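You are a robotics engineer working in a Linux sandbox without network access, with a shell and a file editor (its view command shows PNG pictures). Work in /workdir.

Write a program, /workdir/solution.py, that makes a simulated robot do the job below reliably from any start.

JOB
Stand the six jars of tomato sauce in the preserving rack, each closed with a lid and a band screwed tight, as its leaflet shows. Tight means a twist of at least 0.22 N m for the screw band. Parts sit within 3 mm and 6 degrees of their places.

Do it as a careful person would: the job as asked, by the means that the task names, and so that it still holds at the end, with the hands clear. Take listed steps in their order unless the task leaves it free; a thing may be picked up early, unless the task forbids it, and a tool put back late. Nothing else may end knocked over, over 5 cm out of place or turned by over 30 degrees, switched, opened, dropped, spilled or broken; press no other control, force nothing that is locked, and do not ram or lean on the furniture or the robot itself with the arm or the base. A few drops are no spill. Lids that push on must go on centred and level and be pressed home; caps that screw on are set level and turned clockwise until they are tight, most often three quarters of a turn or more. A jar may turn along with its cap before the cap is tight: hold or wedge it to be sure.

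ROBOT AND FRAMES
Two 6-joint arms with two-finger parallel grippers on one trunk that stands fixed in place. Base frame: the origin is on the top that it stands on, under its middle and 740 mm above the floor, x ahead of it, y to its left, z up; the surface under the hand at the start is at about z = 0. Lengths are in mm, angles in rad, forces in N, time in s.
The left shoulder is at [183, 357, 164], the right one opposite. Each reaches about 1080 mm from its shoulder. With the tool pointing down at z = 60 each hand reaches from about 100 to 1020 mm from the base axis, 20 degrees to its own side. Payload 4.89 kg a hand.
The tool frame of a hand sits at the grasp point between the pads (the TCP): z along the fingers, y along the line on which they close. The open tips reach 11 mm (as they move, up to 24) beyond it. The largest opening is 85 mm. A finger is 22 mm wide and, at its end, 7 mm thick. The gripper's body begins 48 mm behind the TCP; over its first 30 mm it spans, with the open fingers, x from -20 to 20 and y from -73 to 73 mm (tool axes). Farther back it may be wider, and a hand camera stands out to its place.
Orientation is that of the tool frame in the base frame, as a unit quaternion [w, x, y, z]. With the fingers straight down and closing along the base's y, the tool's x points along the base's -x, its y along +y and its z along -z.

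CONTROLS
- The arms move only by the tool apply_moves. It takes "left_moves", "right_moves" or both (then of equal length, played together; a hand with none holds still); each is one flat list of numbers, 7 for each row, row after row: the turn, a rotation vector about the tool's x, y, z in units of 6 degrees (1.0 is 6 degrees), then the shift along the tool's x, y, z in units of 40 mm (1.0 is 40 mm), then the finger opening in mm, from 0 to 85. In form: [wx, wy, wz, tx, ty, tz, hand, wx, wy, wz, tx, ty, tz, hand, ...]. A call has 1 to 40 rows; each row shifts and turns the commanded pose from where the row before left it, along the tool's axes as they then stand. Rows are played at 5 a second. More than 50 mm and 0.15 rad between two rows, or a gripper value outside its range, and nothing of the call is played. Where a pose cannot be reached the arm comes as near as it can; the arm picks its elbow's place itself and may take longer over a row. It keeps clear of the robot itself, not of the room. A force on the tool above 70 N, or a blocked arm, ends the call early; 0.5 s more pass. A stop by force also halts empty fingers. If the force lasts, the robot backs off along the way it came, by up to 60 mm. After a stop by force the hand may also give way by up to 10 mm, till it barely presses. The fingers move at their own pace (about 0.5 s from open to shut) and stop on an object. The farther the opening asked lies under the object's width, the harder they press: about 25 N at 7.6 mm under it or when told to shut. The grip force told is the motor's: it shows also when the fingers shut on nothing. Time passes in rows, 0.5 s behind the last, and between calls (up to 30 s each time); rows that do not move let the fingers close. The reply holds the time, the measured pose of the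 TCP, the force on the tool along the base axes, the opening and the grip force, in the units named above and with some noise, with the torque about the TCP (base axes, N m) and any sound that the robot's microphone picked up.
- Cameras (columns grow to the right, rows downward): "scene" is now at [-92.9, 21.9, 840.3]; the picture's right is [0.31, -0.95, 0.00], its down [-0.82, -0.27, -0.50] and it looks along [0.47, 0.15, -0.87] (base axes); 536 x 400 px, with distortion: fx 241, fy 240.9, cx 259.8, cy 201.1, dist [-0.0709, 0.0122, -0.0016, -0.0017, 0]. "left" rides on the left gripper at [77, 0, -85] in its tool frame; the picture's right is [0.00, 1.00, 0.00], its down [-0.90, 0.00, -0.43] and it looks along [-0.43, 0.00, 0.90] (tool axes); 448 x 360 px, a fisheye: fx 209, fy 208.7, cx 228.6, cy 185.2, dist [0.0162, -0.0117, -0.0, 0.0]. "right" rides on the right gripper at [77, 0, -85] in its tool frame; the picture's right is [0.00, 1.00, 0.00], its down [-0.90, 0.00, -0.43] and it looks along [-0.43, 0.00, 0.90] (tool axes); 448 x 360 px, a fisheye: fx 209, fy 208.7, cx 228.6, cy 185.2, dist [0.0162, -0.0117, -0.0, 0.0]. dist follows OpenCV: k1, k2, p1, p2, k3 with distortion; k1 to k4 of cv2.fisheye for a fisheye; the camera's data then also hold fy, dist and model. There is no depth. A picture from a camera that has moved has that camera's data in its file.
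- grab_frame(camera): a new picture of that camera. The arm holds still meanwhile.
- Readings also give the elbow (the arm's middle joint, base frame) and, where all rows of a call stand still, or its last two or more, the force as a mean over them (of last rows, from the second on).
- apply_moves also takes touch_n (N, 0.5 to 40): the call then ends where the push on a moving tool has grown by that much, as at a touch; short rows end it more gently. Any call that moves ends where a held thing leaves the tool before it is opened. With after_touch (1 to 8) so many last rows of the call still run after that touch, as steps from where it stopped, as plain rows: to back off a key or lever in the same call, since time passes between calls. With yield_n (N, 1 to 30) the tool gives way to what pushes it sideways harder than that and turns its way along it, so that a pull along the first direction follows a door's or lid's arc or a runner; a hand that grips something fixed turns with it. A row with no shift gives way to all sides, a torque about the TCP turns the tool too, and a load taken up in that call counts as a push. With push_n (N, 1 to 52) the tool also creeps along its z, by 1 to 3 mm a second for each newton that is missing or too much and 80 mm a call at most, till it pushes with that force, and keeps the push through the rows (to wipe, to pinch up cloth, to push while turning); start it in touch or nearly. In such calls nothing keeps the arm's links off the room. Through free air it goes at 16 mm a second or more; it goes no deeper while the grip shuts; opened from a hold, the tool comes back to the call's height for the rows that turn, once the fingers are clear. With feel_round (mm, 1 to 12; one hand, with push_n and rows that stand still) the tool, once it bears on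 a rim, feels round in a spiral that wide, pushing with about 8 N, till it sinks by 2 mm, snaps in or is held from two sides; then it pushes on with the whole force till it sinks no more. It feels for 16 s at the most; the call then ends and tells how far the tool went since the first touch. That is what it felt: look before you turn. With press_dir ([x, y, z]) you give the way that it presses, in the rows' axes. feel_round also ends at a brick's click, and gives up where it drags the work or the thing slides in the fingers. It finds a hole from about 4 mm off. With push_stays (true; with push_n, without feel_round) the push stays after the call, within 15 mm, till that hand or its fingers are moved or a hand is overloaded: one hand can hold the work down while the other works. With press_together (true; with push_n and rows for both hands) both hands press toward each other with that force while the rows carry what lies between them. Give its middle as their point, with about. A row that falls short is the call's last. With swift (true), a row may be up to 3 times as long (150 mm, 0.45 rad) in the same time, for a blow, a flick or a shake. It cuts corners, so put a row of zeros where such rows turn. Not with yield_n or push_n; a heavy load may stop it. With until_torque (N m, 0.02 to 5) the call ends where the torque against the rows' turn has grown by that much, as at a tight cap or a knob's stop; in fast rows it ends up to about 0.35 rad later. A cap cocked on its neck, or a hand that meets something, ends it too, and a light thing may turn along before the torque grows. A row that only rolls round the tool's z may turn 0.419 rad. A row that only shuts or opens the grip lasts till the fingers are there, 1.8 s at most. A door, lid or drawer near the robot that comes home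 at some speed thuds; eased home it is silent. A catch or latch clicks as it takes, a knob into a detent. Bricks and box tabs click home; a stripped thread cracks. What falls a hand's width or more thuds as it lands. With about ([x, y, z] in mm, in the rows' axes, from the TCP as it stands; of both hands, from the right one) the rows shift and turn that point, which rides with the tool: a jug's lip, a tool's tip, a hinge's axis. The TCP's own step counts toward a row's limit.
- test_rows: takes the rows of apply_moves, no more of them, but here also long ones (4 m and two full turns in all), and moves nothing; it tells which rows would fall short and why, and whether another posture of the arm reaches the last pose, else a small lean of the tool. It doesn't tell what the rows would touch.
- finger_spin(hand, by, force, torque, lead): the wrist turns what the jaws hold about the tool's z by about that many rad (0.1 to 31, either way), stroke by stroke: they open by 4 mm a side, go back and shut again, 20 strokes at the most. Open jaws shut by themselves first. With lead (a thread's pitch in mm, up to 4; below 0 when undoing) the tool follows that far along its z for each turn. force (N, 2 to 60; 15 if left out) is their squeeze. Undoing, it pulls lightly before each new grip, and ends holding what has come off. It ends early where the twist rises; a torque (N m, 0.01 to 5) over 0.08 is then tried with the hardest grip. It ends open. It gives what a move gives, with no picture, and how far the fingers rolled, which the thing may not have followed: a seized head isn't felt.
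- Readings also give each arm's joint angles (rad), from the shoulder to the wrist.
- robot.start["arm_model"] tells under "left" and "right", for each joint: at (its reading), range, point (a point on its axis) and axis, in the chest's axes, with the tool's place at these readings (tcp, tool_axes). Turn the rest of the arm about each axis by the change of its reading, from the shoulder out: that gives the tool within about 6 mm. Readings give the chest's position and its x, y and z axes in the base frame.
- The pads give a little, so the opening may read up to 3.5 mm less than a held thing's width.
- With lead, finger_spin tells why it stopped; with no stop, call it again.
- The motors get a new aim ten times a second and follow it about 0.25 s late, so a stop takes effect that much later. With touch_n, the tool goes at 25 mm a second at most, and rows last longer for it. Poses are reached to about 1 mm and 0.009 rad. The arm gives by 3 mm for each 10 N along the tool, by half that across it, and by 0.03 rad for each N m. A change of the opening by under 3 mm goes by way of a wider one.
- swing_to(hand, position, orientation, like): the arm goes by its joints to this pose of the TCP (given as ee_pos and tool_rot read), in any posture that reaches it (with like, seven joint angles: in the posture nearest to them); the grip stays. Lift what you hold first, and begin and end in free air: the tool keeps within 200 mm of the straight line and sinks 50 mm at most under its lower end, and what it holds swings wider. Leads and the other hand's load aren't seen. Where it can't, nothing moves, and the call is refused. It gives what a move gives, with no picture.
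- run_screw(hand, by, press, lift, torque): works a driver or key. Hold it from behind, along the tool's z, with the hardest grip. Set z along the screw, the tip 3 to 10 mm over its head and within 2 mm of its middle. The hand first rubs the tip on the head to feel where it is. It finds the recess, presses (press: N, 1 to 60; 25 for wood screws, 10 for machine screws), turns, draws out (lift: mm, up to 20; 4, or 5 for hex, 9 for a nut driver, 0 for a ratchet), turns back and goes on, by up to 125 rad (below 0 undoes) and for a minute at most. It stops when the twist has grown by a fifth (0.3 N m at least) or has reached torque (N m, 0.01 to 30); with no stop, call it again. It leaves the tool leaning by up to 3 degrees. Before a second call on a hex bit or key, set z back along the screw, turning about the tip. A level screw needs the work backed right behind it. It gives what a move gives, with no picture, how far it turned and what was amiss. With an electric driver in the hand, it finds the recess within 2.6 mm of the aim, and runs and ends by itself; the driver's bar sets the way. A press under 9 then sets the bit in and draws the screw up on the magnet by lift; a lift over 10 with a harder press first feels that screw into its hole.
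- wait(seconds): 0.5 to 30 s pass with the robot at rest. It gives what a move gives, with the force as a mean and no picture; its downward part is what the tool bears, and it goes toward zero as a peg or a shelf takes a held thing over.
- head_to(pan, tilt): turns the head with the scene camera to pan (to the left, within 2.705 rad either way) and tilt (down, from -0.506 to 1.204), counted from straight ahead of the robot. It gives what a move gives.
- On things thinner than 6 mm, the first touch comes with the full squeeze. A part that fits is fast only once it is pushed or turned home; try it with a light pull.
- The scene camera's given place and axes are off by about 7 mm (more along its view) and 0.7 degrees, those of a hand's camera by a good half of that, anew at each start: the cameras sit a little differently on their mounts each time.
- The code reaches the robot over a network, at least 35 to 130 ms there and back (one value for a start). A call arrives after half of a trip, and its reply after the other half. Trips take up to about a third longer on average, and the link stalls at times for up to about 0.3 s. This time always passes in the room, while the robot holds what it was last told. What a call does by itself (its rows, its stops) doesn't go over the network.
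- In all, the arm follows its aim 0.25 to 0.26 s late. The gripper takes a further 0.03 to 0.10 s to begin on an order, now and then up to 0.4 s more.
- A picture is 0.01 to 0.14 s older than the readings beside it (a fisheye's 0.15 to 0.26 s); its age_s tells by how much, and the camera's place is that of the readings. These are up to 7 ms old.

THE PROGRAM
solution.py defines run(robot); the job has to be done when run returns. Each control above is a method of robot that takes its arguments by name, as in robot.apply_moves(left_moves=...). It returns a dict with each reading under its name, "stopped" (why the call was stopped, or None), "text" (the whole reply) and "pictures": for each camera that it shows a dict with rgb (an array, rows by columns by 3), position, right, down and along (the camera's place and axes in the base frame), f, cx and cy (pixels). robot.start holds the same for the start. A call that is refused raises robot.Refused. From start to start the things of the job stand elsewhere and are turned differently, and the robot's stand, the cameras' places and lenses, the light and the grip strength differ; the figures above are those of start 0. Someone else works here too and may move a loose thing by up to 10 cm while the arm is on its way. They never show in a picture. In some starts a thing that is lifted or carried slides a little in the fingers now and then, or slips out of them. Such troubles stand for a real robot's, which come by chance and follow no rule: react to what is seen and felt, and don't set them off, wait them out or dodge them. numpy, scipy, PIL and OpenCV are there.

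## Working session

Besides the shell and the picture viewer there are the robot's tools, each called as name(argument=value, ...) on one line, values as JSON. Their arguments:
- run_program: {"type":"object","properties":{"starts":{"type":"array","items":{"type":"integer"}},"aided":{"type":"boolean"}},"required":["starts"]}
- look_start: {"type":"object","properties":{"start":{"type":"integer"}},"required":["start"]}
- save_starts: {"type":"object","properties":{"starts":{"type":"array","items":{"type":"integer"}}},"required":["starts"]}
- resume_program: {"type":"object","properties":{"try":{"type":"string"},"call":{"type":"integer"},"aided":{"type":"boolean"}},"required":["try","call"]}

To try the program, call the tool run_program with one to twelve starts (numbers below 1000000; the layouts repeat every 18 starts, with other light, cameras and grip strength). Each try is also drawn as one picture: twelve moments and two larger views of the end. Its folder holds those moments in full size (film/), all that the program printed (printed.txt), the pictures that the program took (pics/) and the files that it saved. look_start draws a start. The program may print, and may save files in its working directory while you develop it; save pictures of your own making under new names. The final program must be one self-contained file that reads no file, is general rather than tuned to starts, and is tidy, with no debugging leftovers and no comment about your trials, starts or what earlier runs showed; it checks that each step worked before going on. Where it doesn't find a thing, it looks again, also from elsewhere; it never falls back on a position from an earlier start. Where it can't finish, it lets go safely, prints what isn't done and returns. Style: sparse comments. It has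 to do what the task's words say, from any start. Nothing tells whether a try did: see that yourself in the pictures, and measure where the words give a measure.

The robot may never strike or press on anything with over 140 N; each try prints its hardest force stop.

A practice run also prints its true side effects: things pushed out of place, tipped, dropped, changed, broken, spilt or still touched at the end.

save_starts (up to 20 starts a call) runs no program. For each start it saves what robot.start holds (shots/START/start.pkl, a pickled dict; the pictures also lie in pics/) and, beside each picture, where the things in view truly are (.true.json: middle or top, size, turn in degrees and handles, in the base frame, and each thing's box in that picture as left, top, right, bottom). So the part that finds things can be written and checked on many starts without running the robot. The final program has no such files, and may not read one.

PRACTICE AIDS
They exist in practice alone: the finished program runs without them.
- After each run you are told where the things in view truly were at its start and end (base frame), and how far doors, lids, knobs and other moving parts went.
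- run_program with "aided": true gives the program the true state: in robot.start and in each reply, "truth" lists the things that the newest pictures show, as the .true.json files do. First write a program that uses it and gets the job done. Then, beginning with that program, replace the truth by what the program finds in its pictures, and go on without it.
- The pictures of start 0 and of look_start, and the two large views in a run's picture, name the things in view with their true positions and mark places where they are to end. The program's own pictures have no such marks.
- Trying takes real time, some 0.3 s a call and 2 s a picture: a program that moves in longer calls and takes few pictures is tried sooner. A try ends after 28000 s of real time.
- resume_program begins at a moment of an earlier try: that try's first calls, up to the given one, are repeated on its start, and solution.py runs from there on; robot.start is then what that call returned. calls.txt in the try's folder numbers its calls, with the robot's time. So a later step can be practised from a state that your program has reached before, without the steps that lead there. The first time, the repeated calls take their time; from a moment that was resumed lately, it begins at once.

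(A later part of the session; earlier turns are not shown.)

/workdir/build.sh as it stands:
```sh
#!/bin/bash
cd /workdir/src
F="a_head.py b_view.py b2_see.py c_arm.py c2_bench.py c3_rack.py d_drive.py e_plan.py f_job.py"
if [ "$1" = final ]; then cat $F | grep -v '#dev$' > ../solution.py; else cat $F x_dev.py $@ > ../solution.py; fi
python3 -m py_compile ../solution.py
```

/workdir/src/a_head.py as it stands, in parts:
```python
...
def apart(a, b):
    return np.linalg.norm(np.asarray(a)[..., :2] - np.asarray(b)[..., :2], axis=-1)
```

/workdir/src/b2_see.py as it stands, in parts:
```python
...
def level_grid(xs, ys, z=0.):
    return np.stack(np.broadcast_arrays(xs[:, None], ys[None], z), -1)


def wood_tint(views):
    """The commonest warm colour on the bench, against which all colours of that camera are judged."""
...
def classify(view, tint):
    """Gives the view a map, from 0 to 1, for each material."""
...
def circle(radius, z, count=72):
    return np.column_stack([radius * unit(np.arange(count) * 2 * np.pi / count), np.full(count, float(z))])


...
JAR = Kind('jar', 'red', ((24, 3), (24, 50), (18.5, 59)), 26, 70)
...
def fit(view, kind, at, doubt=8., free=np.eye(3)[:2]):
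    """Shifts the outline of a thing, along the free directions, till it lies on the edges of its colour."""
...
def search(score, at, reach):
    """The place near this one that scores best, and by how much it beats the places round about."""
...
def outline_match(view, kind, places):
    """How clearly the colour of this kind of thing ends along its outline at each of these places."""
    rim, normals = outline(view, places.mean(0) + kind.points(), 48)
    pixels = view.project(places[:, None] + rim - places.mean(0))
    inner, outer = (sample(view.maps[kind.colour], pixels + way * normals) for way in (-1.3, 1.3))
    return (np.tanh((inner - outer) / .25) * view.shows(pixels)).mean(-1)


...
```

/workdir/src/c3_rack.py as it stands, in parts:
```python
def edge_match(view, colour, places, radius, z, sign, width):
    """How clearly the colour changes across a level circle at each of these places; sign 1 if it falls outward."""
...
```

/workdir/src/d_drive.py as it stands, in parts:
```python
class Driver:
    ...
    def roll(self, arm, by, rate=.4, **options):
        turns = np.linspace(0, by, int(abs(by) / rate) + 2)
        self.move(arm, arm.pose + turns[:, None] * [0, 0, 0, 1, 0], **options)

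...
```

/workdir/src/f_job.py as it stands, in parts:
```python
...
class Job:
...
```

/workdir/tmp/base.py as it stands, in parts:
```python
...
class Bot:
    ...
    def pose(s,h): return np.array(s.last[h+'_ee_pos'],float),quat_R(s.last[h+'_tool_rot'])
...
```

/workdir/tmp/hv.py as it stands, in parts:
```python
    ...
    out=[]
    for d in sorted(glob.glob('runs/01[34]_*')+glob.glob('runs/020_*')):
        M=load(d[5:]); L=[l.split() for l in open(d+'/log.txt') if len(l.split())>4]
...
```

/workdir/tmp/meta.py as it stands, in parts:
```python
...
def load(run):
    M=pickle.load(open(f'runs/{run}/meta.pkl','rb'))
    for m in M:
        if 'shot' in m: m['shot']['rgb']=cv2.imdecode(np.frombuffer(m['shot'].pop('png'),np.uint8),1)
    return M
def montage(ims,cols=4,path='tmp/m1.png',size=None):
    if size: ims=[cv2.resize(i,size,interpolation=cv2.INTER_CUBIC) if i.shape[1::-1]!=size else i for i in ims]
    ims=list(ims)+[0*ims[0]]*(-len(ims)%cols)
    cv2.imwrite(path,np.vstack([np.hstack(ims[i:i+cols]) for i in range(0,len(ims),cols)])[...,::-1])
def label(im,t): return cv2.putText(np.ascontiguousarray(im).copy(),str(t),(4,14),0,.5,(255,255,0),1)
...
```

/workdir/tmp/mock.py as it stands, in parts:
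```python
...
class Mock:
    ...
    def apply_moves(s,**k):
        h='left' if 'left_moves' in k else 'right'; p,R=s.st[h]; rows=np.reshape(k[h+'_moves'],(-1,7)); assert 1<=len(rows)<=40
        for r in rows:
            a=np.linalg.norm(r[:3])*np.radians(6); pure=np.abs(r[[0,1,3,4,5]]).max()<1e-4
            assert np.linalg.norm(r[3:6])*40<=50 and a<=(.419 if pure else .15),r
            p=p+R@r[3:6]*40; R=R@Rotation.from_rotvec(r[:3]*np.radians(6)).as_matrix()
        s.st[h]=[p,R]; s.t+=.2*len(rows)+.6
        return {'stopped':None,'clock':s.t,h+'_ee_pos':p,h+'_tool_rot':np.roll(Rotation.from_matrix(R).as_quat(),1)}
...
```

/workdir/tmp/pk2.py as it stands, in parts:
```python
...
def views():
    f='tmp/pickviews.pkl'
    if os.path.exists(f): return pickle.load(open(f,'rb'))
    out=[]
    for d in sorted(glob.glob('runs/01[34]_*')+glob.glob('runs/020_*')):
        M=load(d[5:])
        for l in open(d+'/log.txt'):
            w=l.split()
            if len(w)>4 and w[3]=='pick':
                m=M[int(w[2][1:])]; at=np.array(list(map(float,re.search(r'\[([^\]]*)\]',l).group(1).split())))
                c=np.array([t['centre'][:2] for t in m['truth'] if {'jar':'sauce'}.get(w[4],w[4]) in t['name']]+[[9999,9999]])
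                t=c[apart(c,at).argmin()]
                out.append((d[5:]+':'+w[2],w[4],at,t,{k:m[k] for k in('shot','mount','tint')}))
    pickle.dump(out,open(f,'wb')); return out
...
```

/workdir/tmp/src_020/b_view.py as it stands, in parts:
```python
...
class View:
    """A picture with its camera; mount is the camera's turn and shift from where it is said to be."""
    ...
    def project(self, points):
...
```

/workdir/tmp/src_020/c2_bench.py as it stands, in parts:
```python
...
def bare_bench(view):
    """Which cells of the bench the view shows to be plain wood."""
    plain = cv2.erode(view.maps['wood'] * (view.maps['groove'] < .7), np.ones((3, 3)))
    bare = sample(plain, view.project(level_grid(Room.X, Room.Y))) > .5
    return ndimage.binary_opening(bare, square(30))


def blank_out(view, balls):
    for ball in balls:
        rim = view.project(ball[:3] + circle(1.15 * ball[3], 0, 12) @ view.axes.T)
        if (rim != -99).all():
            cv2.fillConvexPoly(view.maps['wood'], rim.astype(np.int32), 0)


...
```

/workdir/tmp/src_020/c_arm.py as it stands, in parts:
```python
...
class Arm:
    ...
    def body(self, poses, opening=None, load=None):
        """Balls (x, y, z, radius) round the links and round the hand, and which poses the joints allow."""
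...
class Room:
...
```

```bash
cd /workdir && sed -n '/^107 /,/^171 /p;/^240 /,/^265 /p' runs/022_start30/log.txt | cut -c1-330; python3 - <<'E'
import sys; sys.path.insert(0,'tmp'); from meta import *
M=load('022_start30')
for i in (13,14,15,16,17,18,22,23):
    print(i,M[i]['cam'],[(t['centre'],t['yaw'],t.get('size')) for t in M[i]['truth'] if 'sauce' in t['name'] and t['centre'][1]>330 or 'rack' in t['name']])
montage([label(M[i]['shot']['rgb'],i) for i in (13,14,23,62)],2,size=(560,450))
E
ls runs/022_start30 runs/022_start30/film
```

```text
107 c88 p12 pick jar [397.89 297.16 -0.00] [0.20 -0.70 0.00] 0.624 [-0.91 -1.54]
112 c92 p12 settle [0.61 0.54 -1.90] [-0.09 0.34 0.40] [-0.09 0.34 0.40]
114 c94 p12 took 52.4 24.8 [-0.30 -0.70 1.00] [0.28 -0.00 62.70]
120 c99 p13 measure 0.0125 0.717 [-0.70 0.50 0.00]
120 c99 p13 seat 0 [375.51 59.30 66.00 -0.17 0.00] [434.04 93.92 96.00 -0.17 0.00] ([-0.70 0.50 0.00] [-0.14 -0.75])
126 c105 p13 settle [-0.59 -0.35 0.10] [0.51 0.95 0.60] [-0.49 -0.25 0.20] [-0.49 -0.25 -0.40]
128 c106 p13 touch stopped in row 4 (right hand): the force on the tool changed by as much as was asked; the commanded pose now lies on the row's line, as far along as the tool got [375.10 59.30 80.40] [0.40 1.10 -1.90]
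146 c107 p13 felt None ((4.9 -2.8 0.2))
147 c108 p13 touch stopped in row 3 (right hand): the force on the tool changed by as much as was asked; the commanded pose now lies on the row's line, as far along as the tool got [380.20 56.50 66.70] [-2.20 3.30 -0.90]
147 c108 p13 lowered 0.000764 [5.11 -3.25 0.00]
150 c110 p13 transfer left 0 5.98 [414.42 400.91 62.00 0.26 0.00] Place(at=array([299.34, -31.75,   0.  ]), slot=4)
159 c116 p14 pick jar [414.42 400.91 -0.00] [-0.50 -0.20 0.00] 0.664 [-1.08 -0.29]
165 c120 p14 settle [1.68 -1.81 -1.10] [0.28 -0.31 -0.10] [0.28 -0.31 -0.10]
167 c122 p14 took 38.4 0.1 [0.30 0.00 0.50] [0.32 0.00 61.80]
171 c124 p14 TROUBLE the fingers have missed a jar
240 c176 p24 measure 0.000723 0.634 [0.70 1.00 0.00]
240 c176 p24 seat 4 [302.60 -32.10 66.00 -1.51 0.00] [306.75 -99.97 96.00 -1.51 0.00] ([0.70 1.00 0.00] [0.54 -1.10])
244 c180 p24 settle [-1.27 0.40 0.70] [0.23 0.20 -0.50] [0.23 0.20 -0.50]
246 c181 p24 touch stopped in row 4 (left hand): the force on the tool changed by as much as was asked; the commanded pose now lies on the row's line, as far along as the tool got [304.50 -30.10 80.20] [-0.50 0.00 -2.20]
264 c182 p24 felt None ((4.9 -2.8 0.2) (5.8 1.7 0.1))
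265 c183 p24 touch stopped in row 2 (left hand): the force on the tool changed by as much as was asked; the commanded pose now lies on the row's line, as far along as the tool got [310.00 -29.00 66.30] [0.20 -0.30 -0.90]
13 right [([311.0, 36.0, 52.0], -99.0, [202.0, 202.0, 103.0]), ([415.0, 401.0, 35.0], 134.0, [52.0, 52.0, 70.0]), ([299.0, 498.0, 35.0], 177.0, [52.0, 52.0, 70.0])]
14 left [([317.0, 37.0, 52.0], -102.0, [202.0, 202.0, 103.0]), ([415.0, 401.0, 35.0], 134.0, [52.0, 52.0, 70.0]), ([299.0, 498.0, 35.0], 177.0, [52.0, 52.0, 70.0])]
15 left [([317.0, 37.0, 52.0], -102.0, [202.0, 202.0, 103.0]), ([470.0, 380.0, 26.0], -135.0, [52.0, 52.0, 70.0]), ([299.0, 498.0, 35.0], 177.0, [52.0, 52.0, 70.0])]
16 left [([317.0, 37.0, 52.0], -102.0, [202.0, 202.0, 103.0]), ([470.0, 380.0, 26.0], -135.0, [52.0, 52.0, 70.0]), ([299.0, 498.0, 35.0], 177.0, [52.0, 52.0, 70.0])]
17 left [([317.0, 37.0, 52.0], -102.0, [202.0, 202.0, 103.0]), ([470.0, 380.0, 26.0], -135.0, [52.0, 52.0, 70.0])]
18 left [([317.0, 37.0, 52.0], -102.0, [202.0, 202.0, 103.0]), ([470.0, 380.0, 26.0], -135.0, [52.0, 52.0, 70.0]), ([299.0, 498.0, 35.0], 177.0, [52.0, 52.0, 70.0])]
22 right [([317.0, 37.0, 52.0], -102.0, [202.0, 202.0, 103.0]), ([470.0, 380.0, 26.0], -135.0, [52.0, 52.0, 70.0]), ([299.0, 498.0, 35.0], 177.0, [52.0, 52.0, 70.0])]
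23 left [([317.0, 37.0, 52.0], -102.0, [202.0, 202.0, 103.0]), ([470.0, 380.0, 26.0], -135.0, [52.0, 52.0, 70.0]), ([299.0, 498.0, 35.0], 177.0, [52.0, 52.0, 70.0])]
runs/022_start30:
calls.txt
film
film.png
log.txt
meta.pkl
pics
printed.txt
solution.py

runs/022_start30/film:
00_0s.png
01_22s.png
02_49s.png
03_72s.png
04_94s.png
05_118s.png
06_164s.png
07_204s.png
08_264s.png
09_330s.png
10_410s.png
11_497s.png
```

View /workdir/tmp/m1.png

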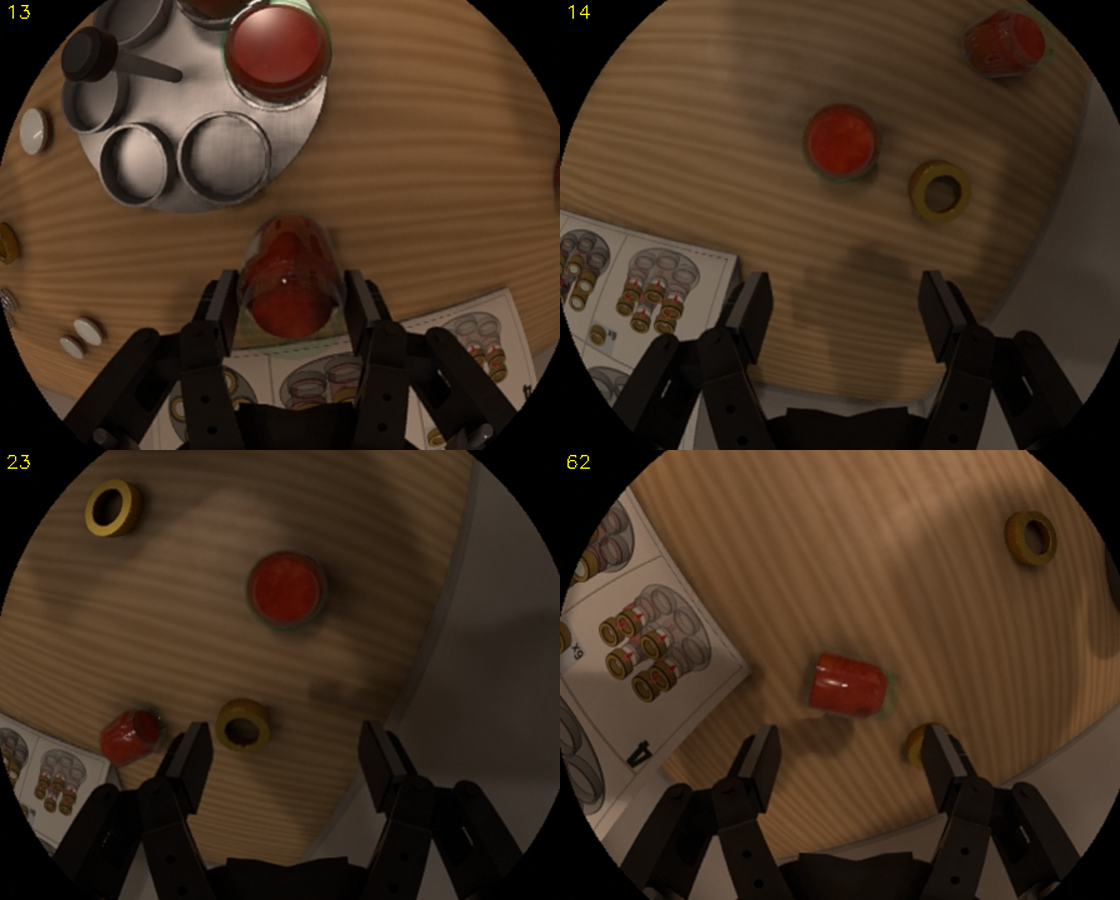

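```bash
cd /workdir && python3 - <<'E'
import cv2,numpy as np
a=cv2.imread('runs/022_start30/film/06_164s.png'); b=cv2.imread('runs/022_start30/film/05_118s.png'); print(a.shape)
cv2.imwrite('tmp/m1.png',np.hstack([b,a]))
E
sed -n 114,126p runs/022_start30/calls.txt
```

```text
(400, 640, 3)
114 158.3 s apply_moves
115 159.3 s apply_moves
116 159.5 s grab_frame
117 159.9 s test_rows
118 161.3 s apply_moves
119 163.7 s apply_moves
120 164.7 s apply_moves
121 165.7 s apply_moves
122 166.7 s apply_moves
123 168.2 s apply_moves
124 170.7 s apply_moves
125 172.1 s apply_moves
126 173.2 s apply_moves
```

View /workdir/tmp/m1.png

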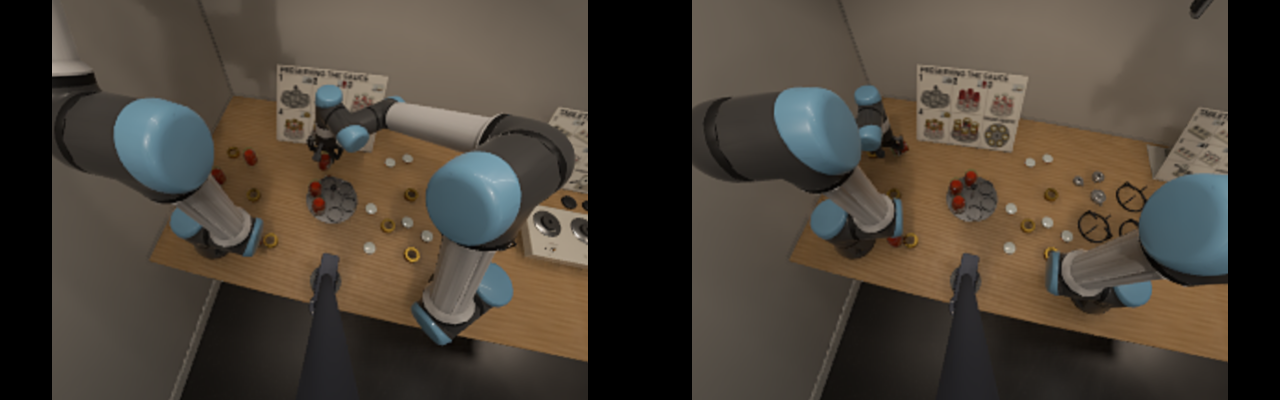

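```bash
cd /workdir && cat tmp/exp_head.py | head -50; cat > solution.py <<'E'
import numpy as np
def run(robot):
    def show(tag):
        r=robot.grab_frame(camera='left')
        print(tag,[(t['centre'],t['yaw']) for t in r['truth'] if 'sauce' in t['name'] and 330<t['centre'][1]<470])
    print(robot.start['left_ee_pos'])
    show('hover')
    for i in range(5):
        r=robot.apply_moves(left_moves=[0,0,0,0,0,14/40,70])
        show(r['left_ee_pos'])
E
```

```text
import numpy as np
from scipy.spatial.transform import Rotation
np.set_printoptions(precision=2, suppress=True, linewidth=200)
LOG=open('log.txt','w')
def P(*a): print(*a,file=LOG,flush=True)
class X:
    def __init__(s,robot,h): s.r=robot; s.h=h; s.R=dict(robot.start); s.open=28.
    def g(s,k): return np.array(s.R[f'{s.h}_{k}'],float)
    def axes(s): return Rotation.from_quat(np.roll(s.g('tool_rot'),-1)).as_matrix()
    def rows(s,steps,**o):
        A=s.axes(); rows=[]
        for shift,turn in steps:
            w=np.array([0,0,turn]) if np.isscalar(turn) else A.T@np.array(turn)
            rows+=[*(w/np.radians(6)),*(A.T@np.array(shift,float)/40),s.open]
            A=A@Rotation.from_rotvec(w).as_matrix()
        r=s.r.apply_moves(**{f'{s.h}_moves':[float(v) for v in rows]},**o); s.R.update(r)
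        if r['stopped']: P('STOP',r['stopped'][:120])
        return r
    def truth(s):
        T=s.r.grab_frame(camera=s.h)['truth']; p=s.g('ee_pos')
        def near(n): 
            c=[t for t in T if n in t['name']]
            return min(c,key=lambda t:np.hypot(*(np.array(t['centre'][:2])-p[:2]))) if c else None
        return near('sauce'),near('band'),near('rack')
    def show(s,tag,truth=True):
        t=''
        if truth:
            j,b,k=s.truth()
            t=f"jar {j['centre']} y{j['yaw']} t{j['tilt']} band {b and b['centre']} rel {b and (b['yaw']-j['yaw'])%360} rack {k and (k['centre'][:2],k['yaw'])}"
        P(tag,'F',s.g('ft_force'),'T',s.g('ft_torque'),'p',s.g('ee_pos'),'o',s.g('opening'),t)
Z=[0,0,0]
```

resume_program(try="022_start30", call=118, aided=true)

```text
start 30: the program ran to its end; ended at 167 s after 11 calls; force stops 0; side effects: cn jar2 is still touched; picture: runs/023_start30/film.png
truly, at the start (base frame, mm): preserving rack middle [311.0, 36.0, 52.0], turned -99.0 degrees; sauce jar middle [218.0, 204.0, 35.0], turned -65.0 degrees; jar lid middle [234.0, -331.0, 8.0], turned 46.0 degrees; sauce jar middle [85.0, 271.0, 35.0], turned 145.0 degrees; jar lid middle [147.0, -130.0, 8.0], turned 154.0 degrees; sauce jar middle [415.0, 401.0, 35.0], turned 134.0 degrees; jar lid middle [299.0, -117.0, 8.0], turned -92.0 degrees; sauce jar middle [299.0, 498.0, 35.0], turned 177.0 degrees; jar lid middle [567.0, -244.0, 8.0], turned 129.0 degrees; sauce jar middle [324.0, 217.0, 35.0], turned 157.0 degrees; jar lid middle [274.0, -257.0, 8.0], turned -80.0 degrees; sauce jar middle [399.0, 298.0, 35.0], turned 81.0 degrees; jar lid middle [529.0, -172.0, 8.0], turned 84.0 degrees; screw band middle [257.0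, 337.0, 11.0], turned 12.0 degrees; screw band middle [97.0, 218.0, 11.0], turned -65.0 degrees; screw band middle [435.0, 492.0, 11.0], turned -37.0 degrees
truly, at the end (base frame, mm): preserving rack middle [317.0, 37.0, 52.0], turned -102.0 degrees; sauce jar middle [266.0, 81.0, 39.0], turned -16.0 degrees; jar lid middle [234.0, -331.0, 8.0], turned 46.0 degrees; sauce jar middle [85.0, 271.0, 35.0], turned 145.0 degrees; jar lid middle [147.0, -130.0, 8.0], turned 154.0 degrees; sauce jar middle [449.0, 362.0, 41.0], turned 134.0 degrees; jar lid middle [299.0, -117.0, 8.0], turned -92.0 degrees; sauce jar middle [299.0, 498.0, 35.0], turned 177.0 degrees; jar lid middle [567.0, -244.0, 8.0], turned 129.0 degrees; sauce jar middle [331.0, 104.0, 39.0], turned 160.0 degrees; jar lid middle [274.0, -257.0, 8.0], turned -80.0 degrees; sauce jar middle [381.0, 57.0, 39.0], turned 11.0 degrees; jar lid middle [529.0, -172.0, 8.0], turned 84.0 degrees; screw band middle [257.0, 337.0, 11.0], turned 12.0 degrees; screw band middle [97.0, 218.0, 11.0], turned -65.0 degrees; screw band middle [435.0, 492.0, 11.0], turned -37.0 degrees
[414.9, 399.5, 135.6]
hover [([415.0, 401.0, 35.0], 134.0)]
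[414.9, 399.7, 121.5] [([434.0, 374.0, 35.0], 133.0)]
[415.0, 399.9, 107.6] [([452.0, 350.0, 35.0], 133.0)]
[415.8, 399.0, 92.9] [([452.0, 350.0, 35.0], 133.0)]
[416.2, 399.2, 80.2] [([451.0, 356.0, 38.0], 133.0)]
[415.9, 398.1, 65.4] [([449.0, 362.0, 41.0], 134.0)]
```

```bash
cd /workdir && ./build.sh && cat > tmp/t9.py <<'E'
import sys; sys.path.insert(0,'tmp'); from pk import *
M=load('022_start21')
for i in (37,38,39):
    r=M[i]['reading']; print(i,M[i]['cam'],{k:v for k,v in r.items() if k.startswith(('left_ee','left_joint','left_elbow','left_tool','right_ee'))})
E
python3 tmp/t9.py; sed -n 254,273p runs/022_start21/calls.txt; ls runs/022_start21/film; grep -E "no route|no room" runs/022_start21/log.txt | cut -c1-250 | tail
```

```text
37 right {'left_ee_pos': [360.5, 284.8, 680.2], 'left_tool_rot': [-0.001, 0.002, 1.0, -0.001], 'left_joint angles': [0.002, -0.012, 0.0, 0.565, 0.552, 1.569, 0.0], 'left_elbow': [54.5, 413.7, 587.0], 'right_ee_pos': [346.5, -261.0, 338.2]}
38 left {'left_ee_pos': [523.5, 473.0, 340.8], 'left_tool_rot': [-0.13, 0.473, 0.868, 0.071], 'left_joint angles': [-0.257, -0.019, 0.0, 1.607, 1.494, 1.854, -1.241], 'left_elbow': [52.5, 409.2, 591.7], 'right_ee_pos': [359.8, -287.2, 680.3]}
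39 left {'left_ee_pos': [504.5, 410.9, 339.3], 'left_tool_rot': [-0.131, 0.474, 0.868, 0.07], 'left_joint angles': [-0.138, -0.051, 0.0, 1.634, 1.45, 1.84, -1.119], 'left_elbow': [39.3, 410.5, 588.3], 'right_ee_pos': [359.8, -287.2, 680.3]}
254 320.9 s grab_frame
255 322.2 s test_rows
256 325.4 s apply_moves
257 325.5 s test_rows
258 328.4 s apply_moves
259 329.4 s apply_moves
260 329.5 s test_rows
261 333.5 s apply_moves
262 334.5 s apply_moves
263 334.5 s grab_frame
264 334.6 s test_rows
265 337.3 s apply_moves
266 337.4 s test_rows
267 340.0 s apply_moves
268 341.0 s apply_moves
269 341.1 s grab_frame
270 341.2 s test_rows
271 344.9 s apply_moves
272 345.1 s test_rows
273 347.8 s apply_moves
00_0s.png
01_17s.png
02_42s.png
03_59s.png
04_82s.png
05_100s.png
06_133s.png
07_158s.png
08_202s.png
09_240s.png
10_300s.png
11_348s.png
```

View /workdir/runs/022_start21/film.png

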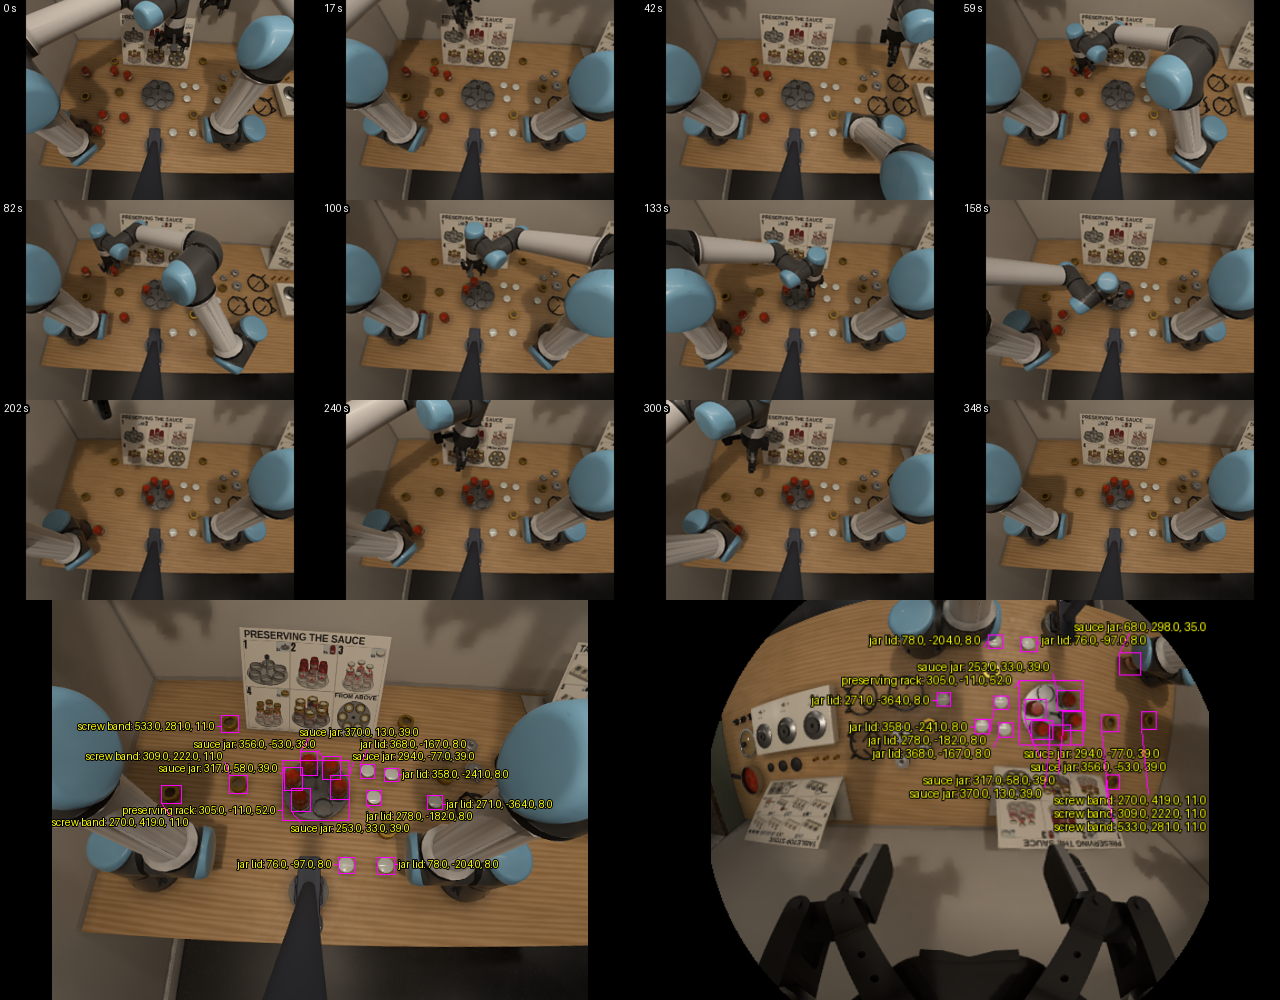

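```bash
cd /workdir && cat > tmp/bias.py <<'E'
import sys; sys.path.insert(0,'tmp'); from pk import *
import glob,re
for d in sorted(glob.glob('runs/020_*')+glob.glob('runs/022_*')):
    M=load(d[5:]); R={}
    for l in open(d+'/log.txt'):
        w=l.split()
        if len(w)<5 or w[3] not in('pick','seat'): continue
        m=M[int(w[2][1:])]; ax=Rotation.from_quat(np.roll(m['reading'][m['cam']+'_tool_rot'],-1)).as_matrix(); y=ax[:2,1]; x=np.array([-y[1],y[0]])
        if abs(ax[2,0])>.1: continue
        if w[3]=='pick':
            k=w[4]
            if k!='jar': continue
            at=np.array(list(map(float,re.search(r'\[([^\]]*)\]',l).group(1).split())))
            c=np.array([t['centre'][:2] for t in m['truth'] if 'sauce' in t['name']]+[[9999,9999]]); t=c[apart(c,at).argmin()]
            if apart(t,at)>7: continue
            v=vw(m); s=fit(v,JAR,at,7); a=search(lambda P:outline_match(v,JAR,P),at,8.4)[0]; b=search(lambda P:edge_match(v,'sauce',P,23.8,51,1,.8),at,8.4)[0]
            R.setdefault(m['cam'],[]).append([(q[:2]-t)@x for q in (s.at,a,b)]+[np.nan,np.nan])
        elif k=='jar' and 'False' not in l and 'None' not in l and R.get(m['cam']):
            e=np.array(list(map(float,re.findall(r'\[([^\]]*)\]',l)[-1].split()))); R[m['cam']][-1][3:]=e@x,e@y
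    for c,r in R.items():
        r=np.array(r); print(d[5:],c,len(r),'old,new,circ,seat x,y',np.nanmean(r,0).round(1),'sd',np.nanstd(r,0).round(1))
E
python3 tmp/bias.py 2>/dev/null
```

```text
020_start19 right 1 old,new,circ,seat x,y [-0.6 -0.1 -0.6 -1.2  1.2] sd [0. 0. 0. 0. 0.]
020_start19 left 5 old,new,circ,seat x,y [ 2.7  0.1  0.1 -0.1  1.9] sd [2.1 0.2 0.2 0.  0. ]
020_start21 right 2 old,new,circ,seat x,y [-0.1  0.3 -0.  -0.6  1.1] sd [0.  0.  0.1 0.4 0.7]
020_start21 left 1 old,new,circ,seat x,y [ 0.6 -0.1  1.   0.8  0.2] sd [0. 0. 0. 0. 0.]
020_start22 right 5 old,new,circ,seat x,y [ 0.5 -0.2  0.5 -0.5  0.8] sd [0.5 0.9 0.5 0.4 0.5]
020_start22 left 2 old,new,circ,seat x,y [0.4 0.5 0.3 0.1 0.8] sd [0.5 0.6 0.7 0.4 0.2]
020_start24 right 5 old,new,circ,seat x,y [-0.5 -0.6 -0.4 -0.5 -0.2] sd [0.9 0.3 1.1 0.5 0.7]
020_start26 right 5 old,new,circ,seat x,y [ 0.1 -0.3  0.6 -0.3  0.3] sd [0.3 0.4 0.5 0.3 0.2]
020_start26 left 2 old,new,circ,seat x,y [ 0.6  0.8  0.6 -0.   0.2] sd [0.1 0.2 0.2 0.8 0.4]
020_start27 right 3 old,new,circ,seat x,y [ 0.4  0.6  0.2 -0.  -0.1] sd [0.8 0.7 0.5 0.  0.2]
020_start28 right 4 old,new,circ,seat x,y [ 0.3  0.1  0.4 -0.1  0.7] sd [0.7 0.6 0.6 0.5 0.9]
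020_start29 right 4 old,new,circ,seat x,y [ 0.2  0.2  1.5 -0.1  0.9] sd [0.4 0.2 1.8 0.6 1.2]
020_start29 left 2 old,new,circ,seat x,y [0.7 1.  0.6 0.7 0.8] sd [0.1 0.2 0.2 0.1 0.2]
020_start30 right 4 old,new,circ,seat x,y [ 1.2  1.1  1.2  0.5 -0.2] sd [0.4 0.4 0.4 0.3 0.1]
020_start30 left 2 old,new,circ,seat x,y [ 0.3  0.7  0.3 -0.  -0.3] sd [0.3 0.2 0.3 0.7 0.6]
020_start31 left 5 old,new,circ,seat x,y [ 0.   0.4  0.2 -0.1  0.5] sd [0.7 0.6 0.6 0.5 0.8]
020_start32 right 2 old,new,circ,seat x,y [-0.8 -1.1  0.7 -0.3  0.7] sd [0.9 0.5 2.1 0.5 0.4]
020_start32 left 1 old,new,circ,seat x,y [ 0.   0.1  0.1 -0.1  0.5] sd [0. 0. 0. 0. 0.]
020_start33 right 3 old,new,circ,seat x,y [ 0.3  0.6  0.3 -0.2  0.1] sd [0.1 0.2 0.2 0.2 0.4]
020_start33 left 2 old,new,circ,seat x,y [-0.2  0.  -0.   0.5  0.7] sd [0.2 0.1 0.1 0.3 0.2]
022_start21 right 2 old,new,circ,seat x,y [ 0.2  0.6  0.2 -0.4  0.8] sd [0.2 0.1 0.2 0.2 0.3]
022_start21 left 1 old,new,circ,seat x,y [1.  0.6 1.7 1.  0.4] sd [0. 0. 0. 0. 0.]
022_start27 right 3 old,new,circ,seat x,y [ 0.3  0.5  0.1 -0.3  0.3] sd [0.8 0.8 0.6 0.5 0.3]
022_start27 left 2 old,new,circ,seat x,y [ 0.7  1.1  0.9 -0.5  0.9] sd [0.7 0.5 0.4 0.3 0.6]
022_start30 right 3 old,new,circ,seat x,y [ 1.2  1.2  1.3  0.4 -0.6] sd [0.1 0.5 0.2 0.3 0.5]
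022_start30 left 2 old,new,circ,seat x,y [ 0.5  0.9  0.5 -1.1  0.5] sd [0.2 0.1 0.2 0.  0. ]
022_start33 right 3 old,new,circ,seat x,y [ 0.4  0.6  0.4 -0.1  0.1] sd [0.2 0.2 0.3 0.2 0.4]
022_start33 left 2 old,new,circ,seat x,y [-0.4 -0.2 -0.3  0.2  1. ] sd [0.2 0.1 0.1 0.  0. ]
```

```bash
cd /workdir && for d in runs/02[02]_*; do echo -n "$d "; grep -E " survey " $d/log.txt | awk '{printf "%s/%s ", $6,$7}'; echo; done; cat > tmp/t10.py <<'E'
import sys; sys.path.insert(0,'tmp'); from pk import *
M=load('022_start21'); ims=[]
for i in range(28,40):
    m=M[i]; v=vw(m); b=bare_bench(v); al=b[Room.X>150].sum(0)>=6
    print(i,m['cam'],m['tint'].round(2),Room.Y[al].max())
    if Room.Y[al].max()>610 and len(ims)<4:
        im=v.rgb.copy()
        for p in v.project(level_grid(Room.X,Room.Y)[b&(Room.Y[None]>560)]): cv2.circle(im,tuple(p.astype(int)),1,(0,255,0))
        ims+=[label(v.rgb,i),im]
montage(ims,2)
E
python3 tmp/t10.py
```

```text
runs/020_start19 840.0/780.0 840.0/790.0 840.0/790.0 840.0/790.0 
runs/020_start21 600.0/740.0 600.0/740.0 600.0/740.0 590.0/740.0 
runs/020_start22 690.0/740.0 690.0/740.0 690.0/740.0 690.0/740.0 690.0/740.0 690.0/740.0 
runs/020_start24 540.0/790.0 540.0/790.0 540.0/790.0 540.0/790.0 540.0/790.0 540.0/790.0 
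runs/020_start26 730.0/790.0 740.0/790.0 740.0/790.0 740.0/790.0 740.0/790.0 
runs/020_start27 640.0/790.0 
runs/020_start28 640.0/790.0 650.0/790.0 640.0/790.0 640.0/790.0 
runs/020_start29 640.0/790.0 640.0/790.0 640.0/790.0 640.0/790.0 640.0/790.0 640.0/790.0 
runs/020_start30 640.0/790.0 640.0/790.0 640.0/790.0 640.0/790.0 640.0/790.0 640.0/790.0 
runs/020_start31 840.0/790.0 840.0/790.0 840.0/790.0 840.0/790.0 
runs/020_start32 740.0/740.0 740.0/740.0 740.0/740.0 740.0/740.0 740.0/740.0 740.0/740.0 740.0/740.0 740.0/740.0 740.0/740.0 740.0/740.0 
runs/020_start33 640.0/790.0 640.0/790.0 640.0/790.0 640.0/790.0 640.0/790.0 640.0/790.0 
runs/022_start21 600.0/740.0 600.0/740.0 690.0/740.0 
runs/022_start27 640.0/790.0 
runs/022_start30 640.0/790.0 640.0/790.0 640.0/790.0 640.0/790.0 640.0/790.0 640.0/790.0 
runs/022_start33 640.0/790.0 640.0/790.0 
28 right [-0.28 -0.44] 580.0
29 left [-0.28 -0.44] 580.0
30 left [-0.28 -0.44] 590.0
31 left [-0.28 -0.44] 690.0
32 left [-0.28 -0.44] 550.0
33 left [-0.28 -0.44] 580.0
34 right [-0.28 -0.44] 580.0
35 right [-0.28 -0.44] 580.0
36 right [-0.28 -0.44] 580.0
37 right [-0.28 -0.44] 200.0
38 left [-0.29 -0.44] 580.0
39 left [-0.29 -0.44] 580.0
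```

View /workdir/tmp/m1.png

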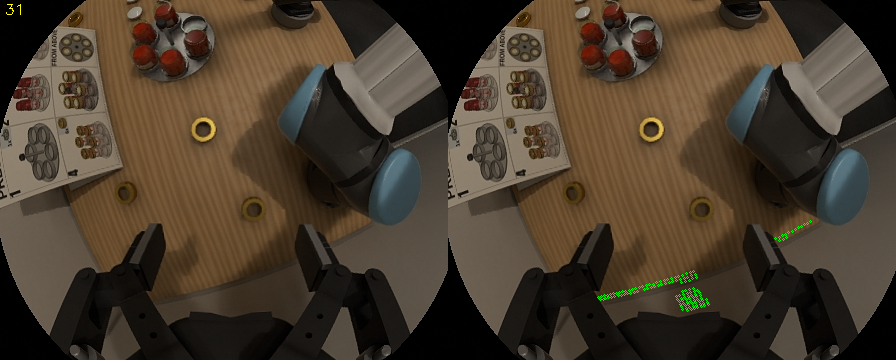

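```bash
cd /workdir && cat > tmp/t11.py <<'E'
import sys,glob; sys.path.insert(0,'tmp'); from pk import *
def wall(b,n):
    a=b[Room.X>150].sum(0)>=n
    return int(Room.Y[a].max()+10) if a.any() else 0
def back(b,n):
    a=b.sum(1)>=n
    return int(Room.X[a].max()+10) if a.any() else 0
for d in sorted(glob.glob('runs/020_*')+glob.glob('runs/022_*')+glob.glob('runs/014_*')):
    M=load(d[5:]); B=[]
    tints={m['cam']:m['tint'] for m in M if m['tint'] is not None}
    for m in M:
        if m['reading'][m['cam']+'_ee_pos'][2]>300: m['tint']=tints[m['cam']]; B.append(bare_bench(vw(m)))
    U=np.any(B[:8],0); A=np.any(B,0)
    print(d[5:],len(B),*[f'| n{n} one {max(wall(b,n) for b in B)} first {wall(U,n)} all {wall(A,n)}' for n in(6,12,20)],'back',[back(A,n) for n in(15,30)],flush=True)
for f in sorted(glob.glob('shots/*/start.pkl'),key=lambda f:int(f.split('/')[1])):
    st=pickle.load(open(f,'rb'))
    class R: start=st
    j=Job(R); view=View(st['pictures']['scene'],np.zeros(6)); classify(view,wood_tint([view]))
    for arm in j.driver.arms: blank_out(view,np.concatenate(arm.body(arm.pose[None])[:2],1)[0])
    b=bare_bench(view); print(f.split('/')[1],[wall(b,n) for n in(6,12,20)],[back(b,n) for n in (15,30)],end='; ')
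E
python3 tmp/t11.py
```

```text
014_start0 16 | n6 one 840 first 840 all 840 | n12 one 840 first 840 all 840 | n20 one 840 first 840 all 840 back [790, 790]Traceback (most recent call last):
  File "/workdir/tmp/t11.py", line 12, in <module>
    if m['reading'][m['cam']+'_ee_pos'][2]>300: m['tint']=tints[m['cam']]; B.append(bare_bench(vw(m)))
                                                          ~~~~~^^^^^^^^^^
KeyError: 'left'
```

```bash
cd /workdir && sed -i "s/m\['tint'\]=tints\[m\['cam'\]\]/m['tint']=tints[m['cam']] if m['cam'] in tints else wood_tint([View(m['shot'],m['mount'])])/" tmp/t11.py && python3 tmp/t11.py
```

```text
014_start0 16 | n6 one 840 first 840 all 840 | n12 one 840 first 840 all 840 | n20 one 840 first 840 all 840 back [790, 790]
014_start2 6 | n6 one 530 first 530 all 530 | n12 one 530 first 530 all 530 | n20 one 530 first 530 all 530 back [790, 790]
014_start5 44 | n6 one 1040 first 1040 all 1040 | n12 one 1040 first 1040 all 1040 | n20 one 1040 first 1040 all 1040 back [790, 790]
014_start7 17 | n6 one 750 first 750 all 750 | n12 one 750 first 750 all 750 | n20 one 750 first 750 all 750 back [800, 800]
020_start19 32 | n6 one 850 first 850 all 850 | n12 one 850 first 850 all 850 | n20 one 850 first 850 all 850 back [790, 790]
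020_start21 35 | n6 one 600 first 600 all 600 | n12 one 600 first 600 all 600 | n20 one 600 first 600 all 600 back [740, 740]
020_start22 52 | n6 one 690 first 690 all 690 | n12 one 690 first 690 all 690 | n20 one 690 first 680 all 690 back [740, 740]
020_start24 53 | n6 one 540 first 540 all 540 | n12 one 540 first 540 all 540 | n20 one 540 first 540 all 540 back [790, 790]
020_start26 43 | n6 one 740 first 730 all 740 | n12 one 740 first 730 all 740 | n20 one 740 first 730 all 740 back [790, 790]
020_start27 8 | n6 one 630 first 630 all 630 | n12 one 630 first 630 all 630 | n20 one 630 first 630 all 630 back [790, 790]
020_start28 35 | n6 one 650 first 650 all 650 | n12 one 650 first 650 all 650 | n20 one 650 first 650 all 650 back [790, 790]
020_start29 51 | n6 one 640 first 640 all 700 | n12 one 640 first 640 all 640 | n20 one 640 first 640 all 640 back [790, 790]
020_start30 51 | n6 one 640 first 640 all 640 | n12 one 640 first 640 all 640 | n20 one 640 first 640 all 640 back [800, 790]
020_start31 34 | n6 one 840 first 840 all 840 | n12 one 840 first 840 all 840 | n20 one 840 first 840 all 840 back [790, 790]
020_start32 87 | n6 one 760 first 760 all 810 | n12 one 760 first 760 all 760 | n20 one 760 first 760 all 760 back [750, 740]
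020_start33 52 | n6 one 640 first 640 all 640 | n12 one 640 first 640 all 640 | n20 one 640 first 640 all 640 back [790, 790]
022_start21 28 | n6 one 690 first 600 all 690 | n12 one 600 first 600 all 600 | n20 one 600 first 600 all 600 back [740, 740]
022_start27 8 | n6 one 630 first 630 all 630 | n12 one 630 first 630 all 630 | n20 one 630 first 630 all 630 back [790, 790]
022_start30 51 | n6 one 640 first 640 all 640 | n12 one 640 first 640 all 640 | n20 one 640 first 640 all 640 back [800, 790]
022_start33 16 | n6 one 640 first 640 all 640 | n12 one 640 first 640 all 640 | n20 one 640 first 640 all 640 back [790, 790]
0 [830, 820, 590] [780, 780]; 1 [710, 700, 390] [780, 780]; 2 [400, 370, 370] [800, 800]; 3 [590, 510, 440] [760, 760]; 4 [570, 530, 500] [730, 730]; 5 [1030, 1030, 990] [780, 780]; 6 [390, 380, 370] [780, 780]; 7 [740, 730, 730] [800, 790]; 8 [740, 720, 630] [800, 800]; 9 [660, 660, 660] [800, 790]; 10 [510, 460, 430] [800, 800]; 11 [530, 420, 410] [800, 800]; 12 [550, 520, 480] [790, 790]; 13 [840, 840, 700] [800, 800]; 14 [620, 570, 490] [750, 740]; 15 [660, 660, 600] [820, 810]; 16 [550, 550, 550] [830, 830]; 17 [540, 500, 480] [720, 720]; 
```

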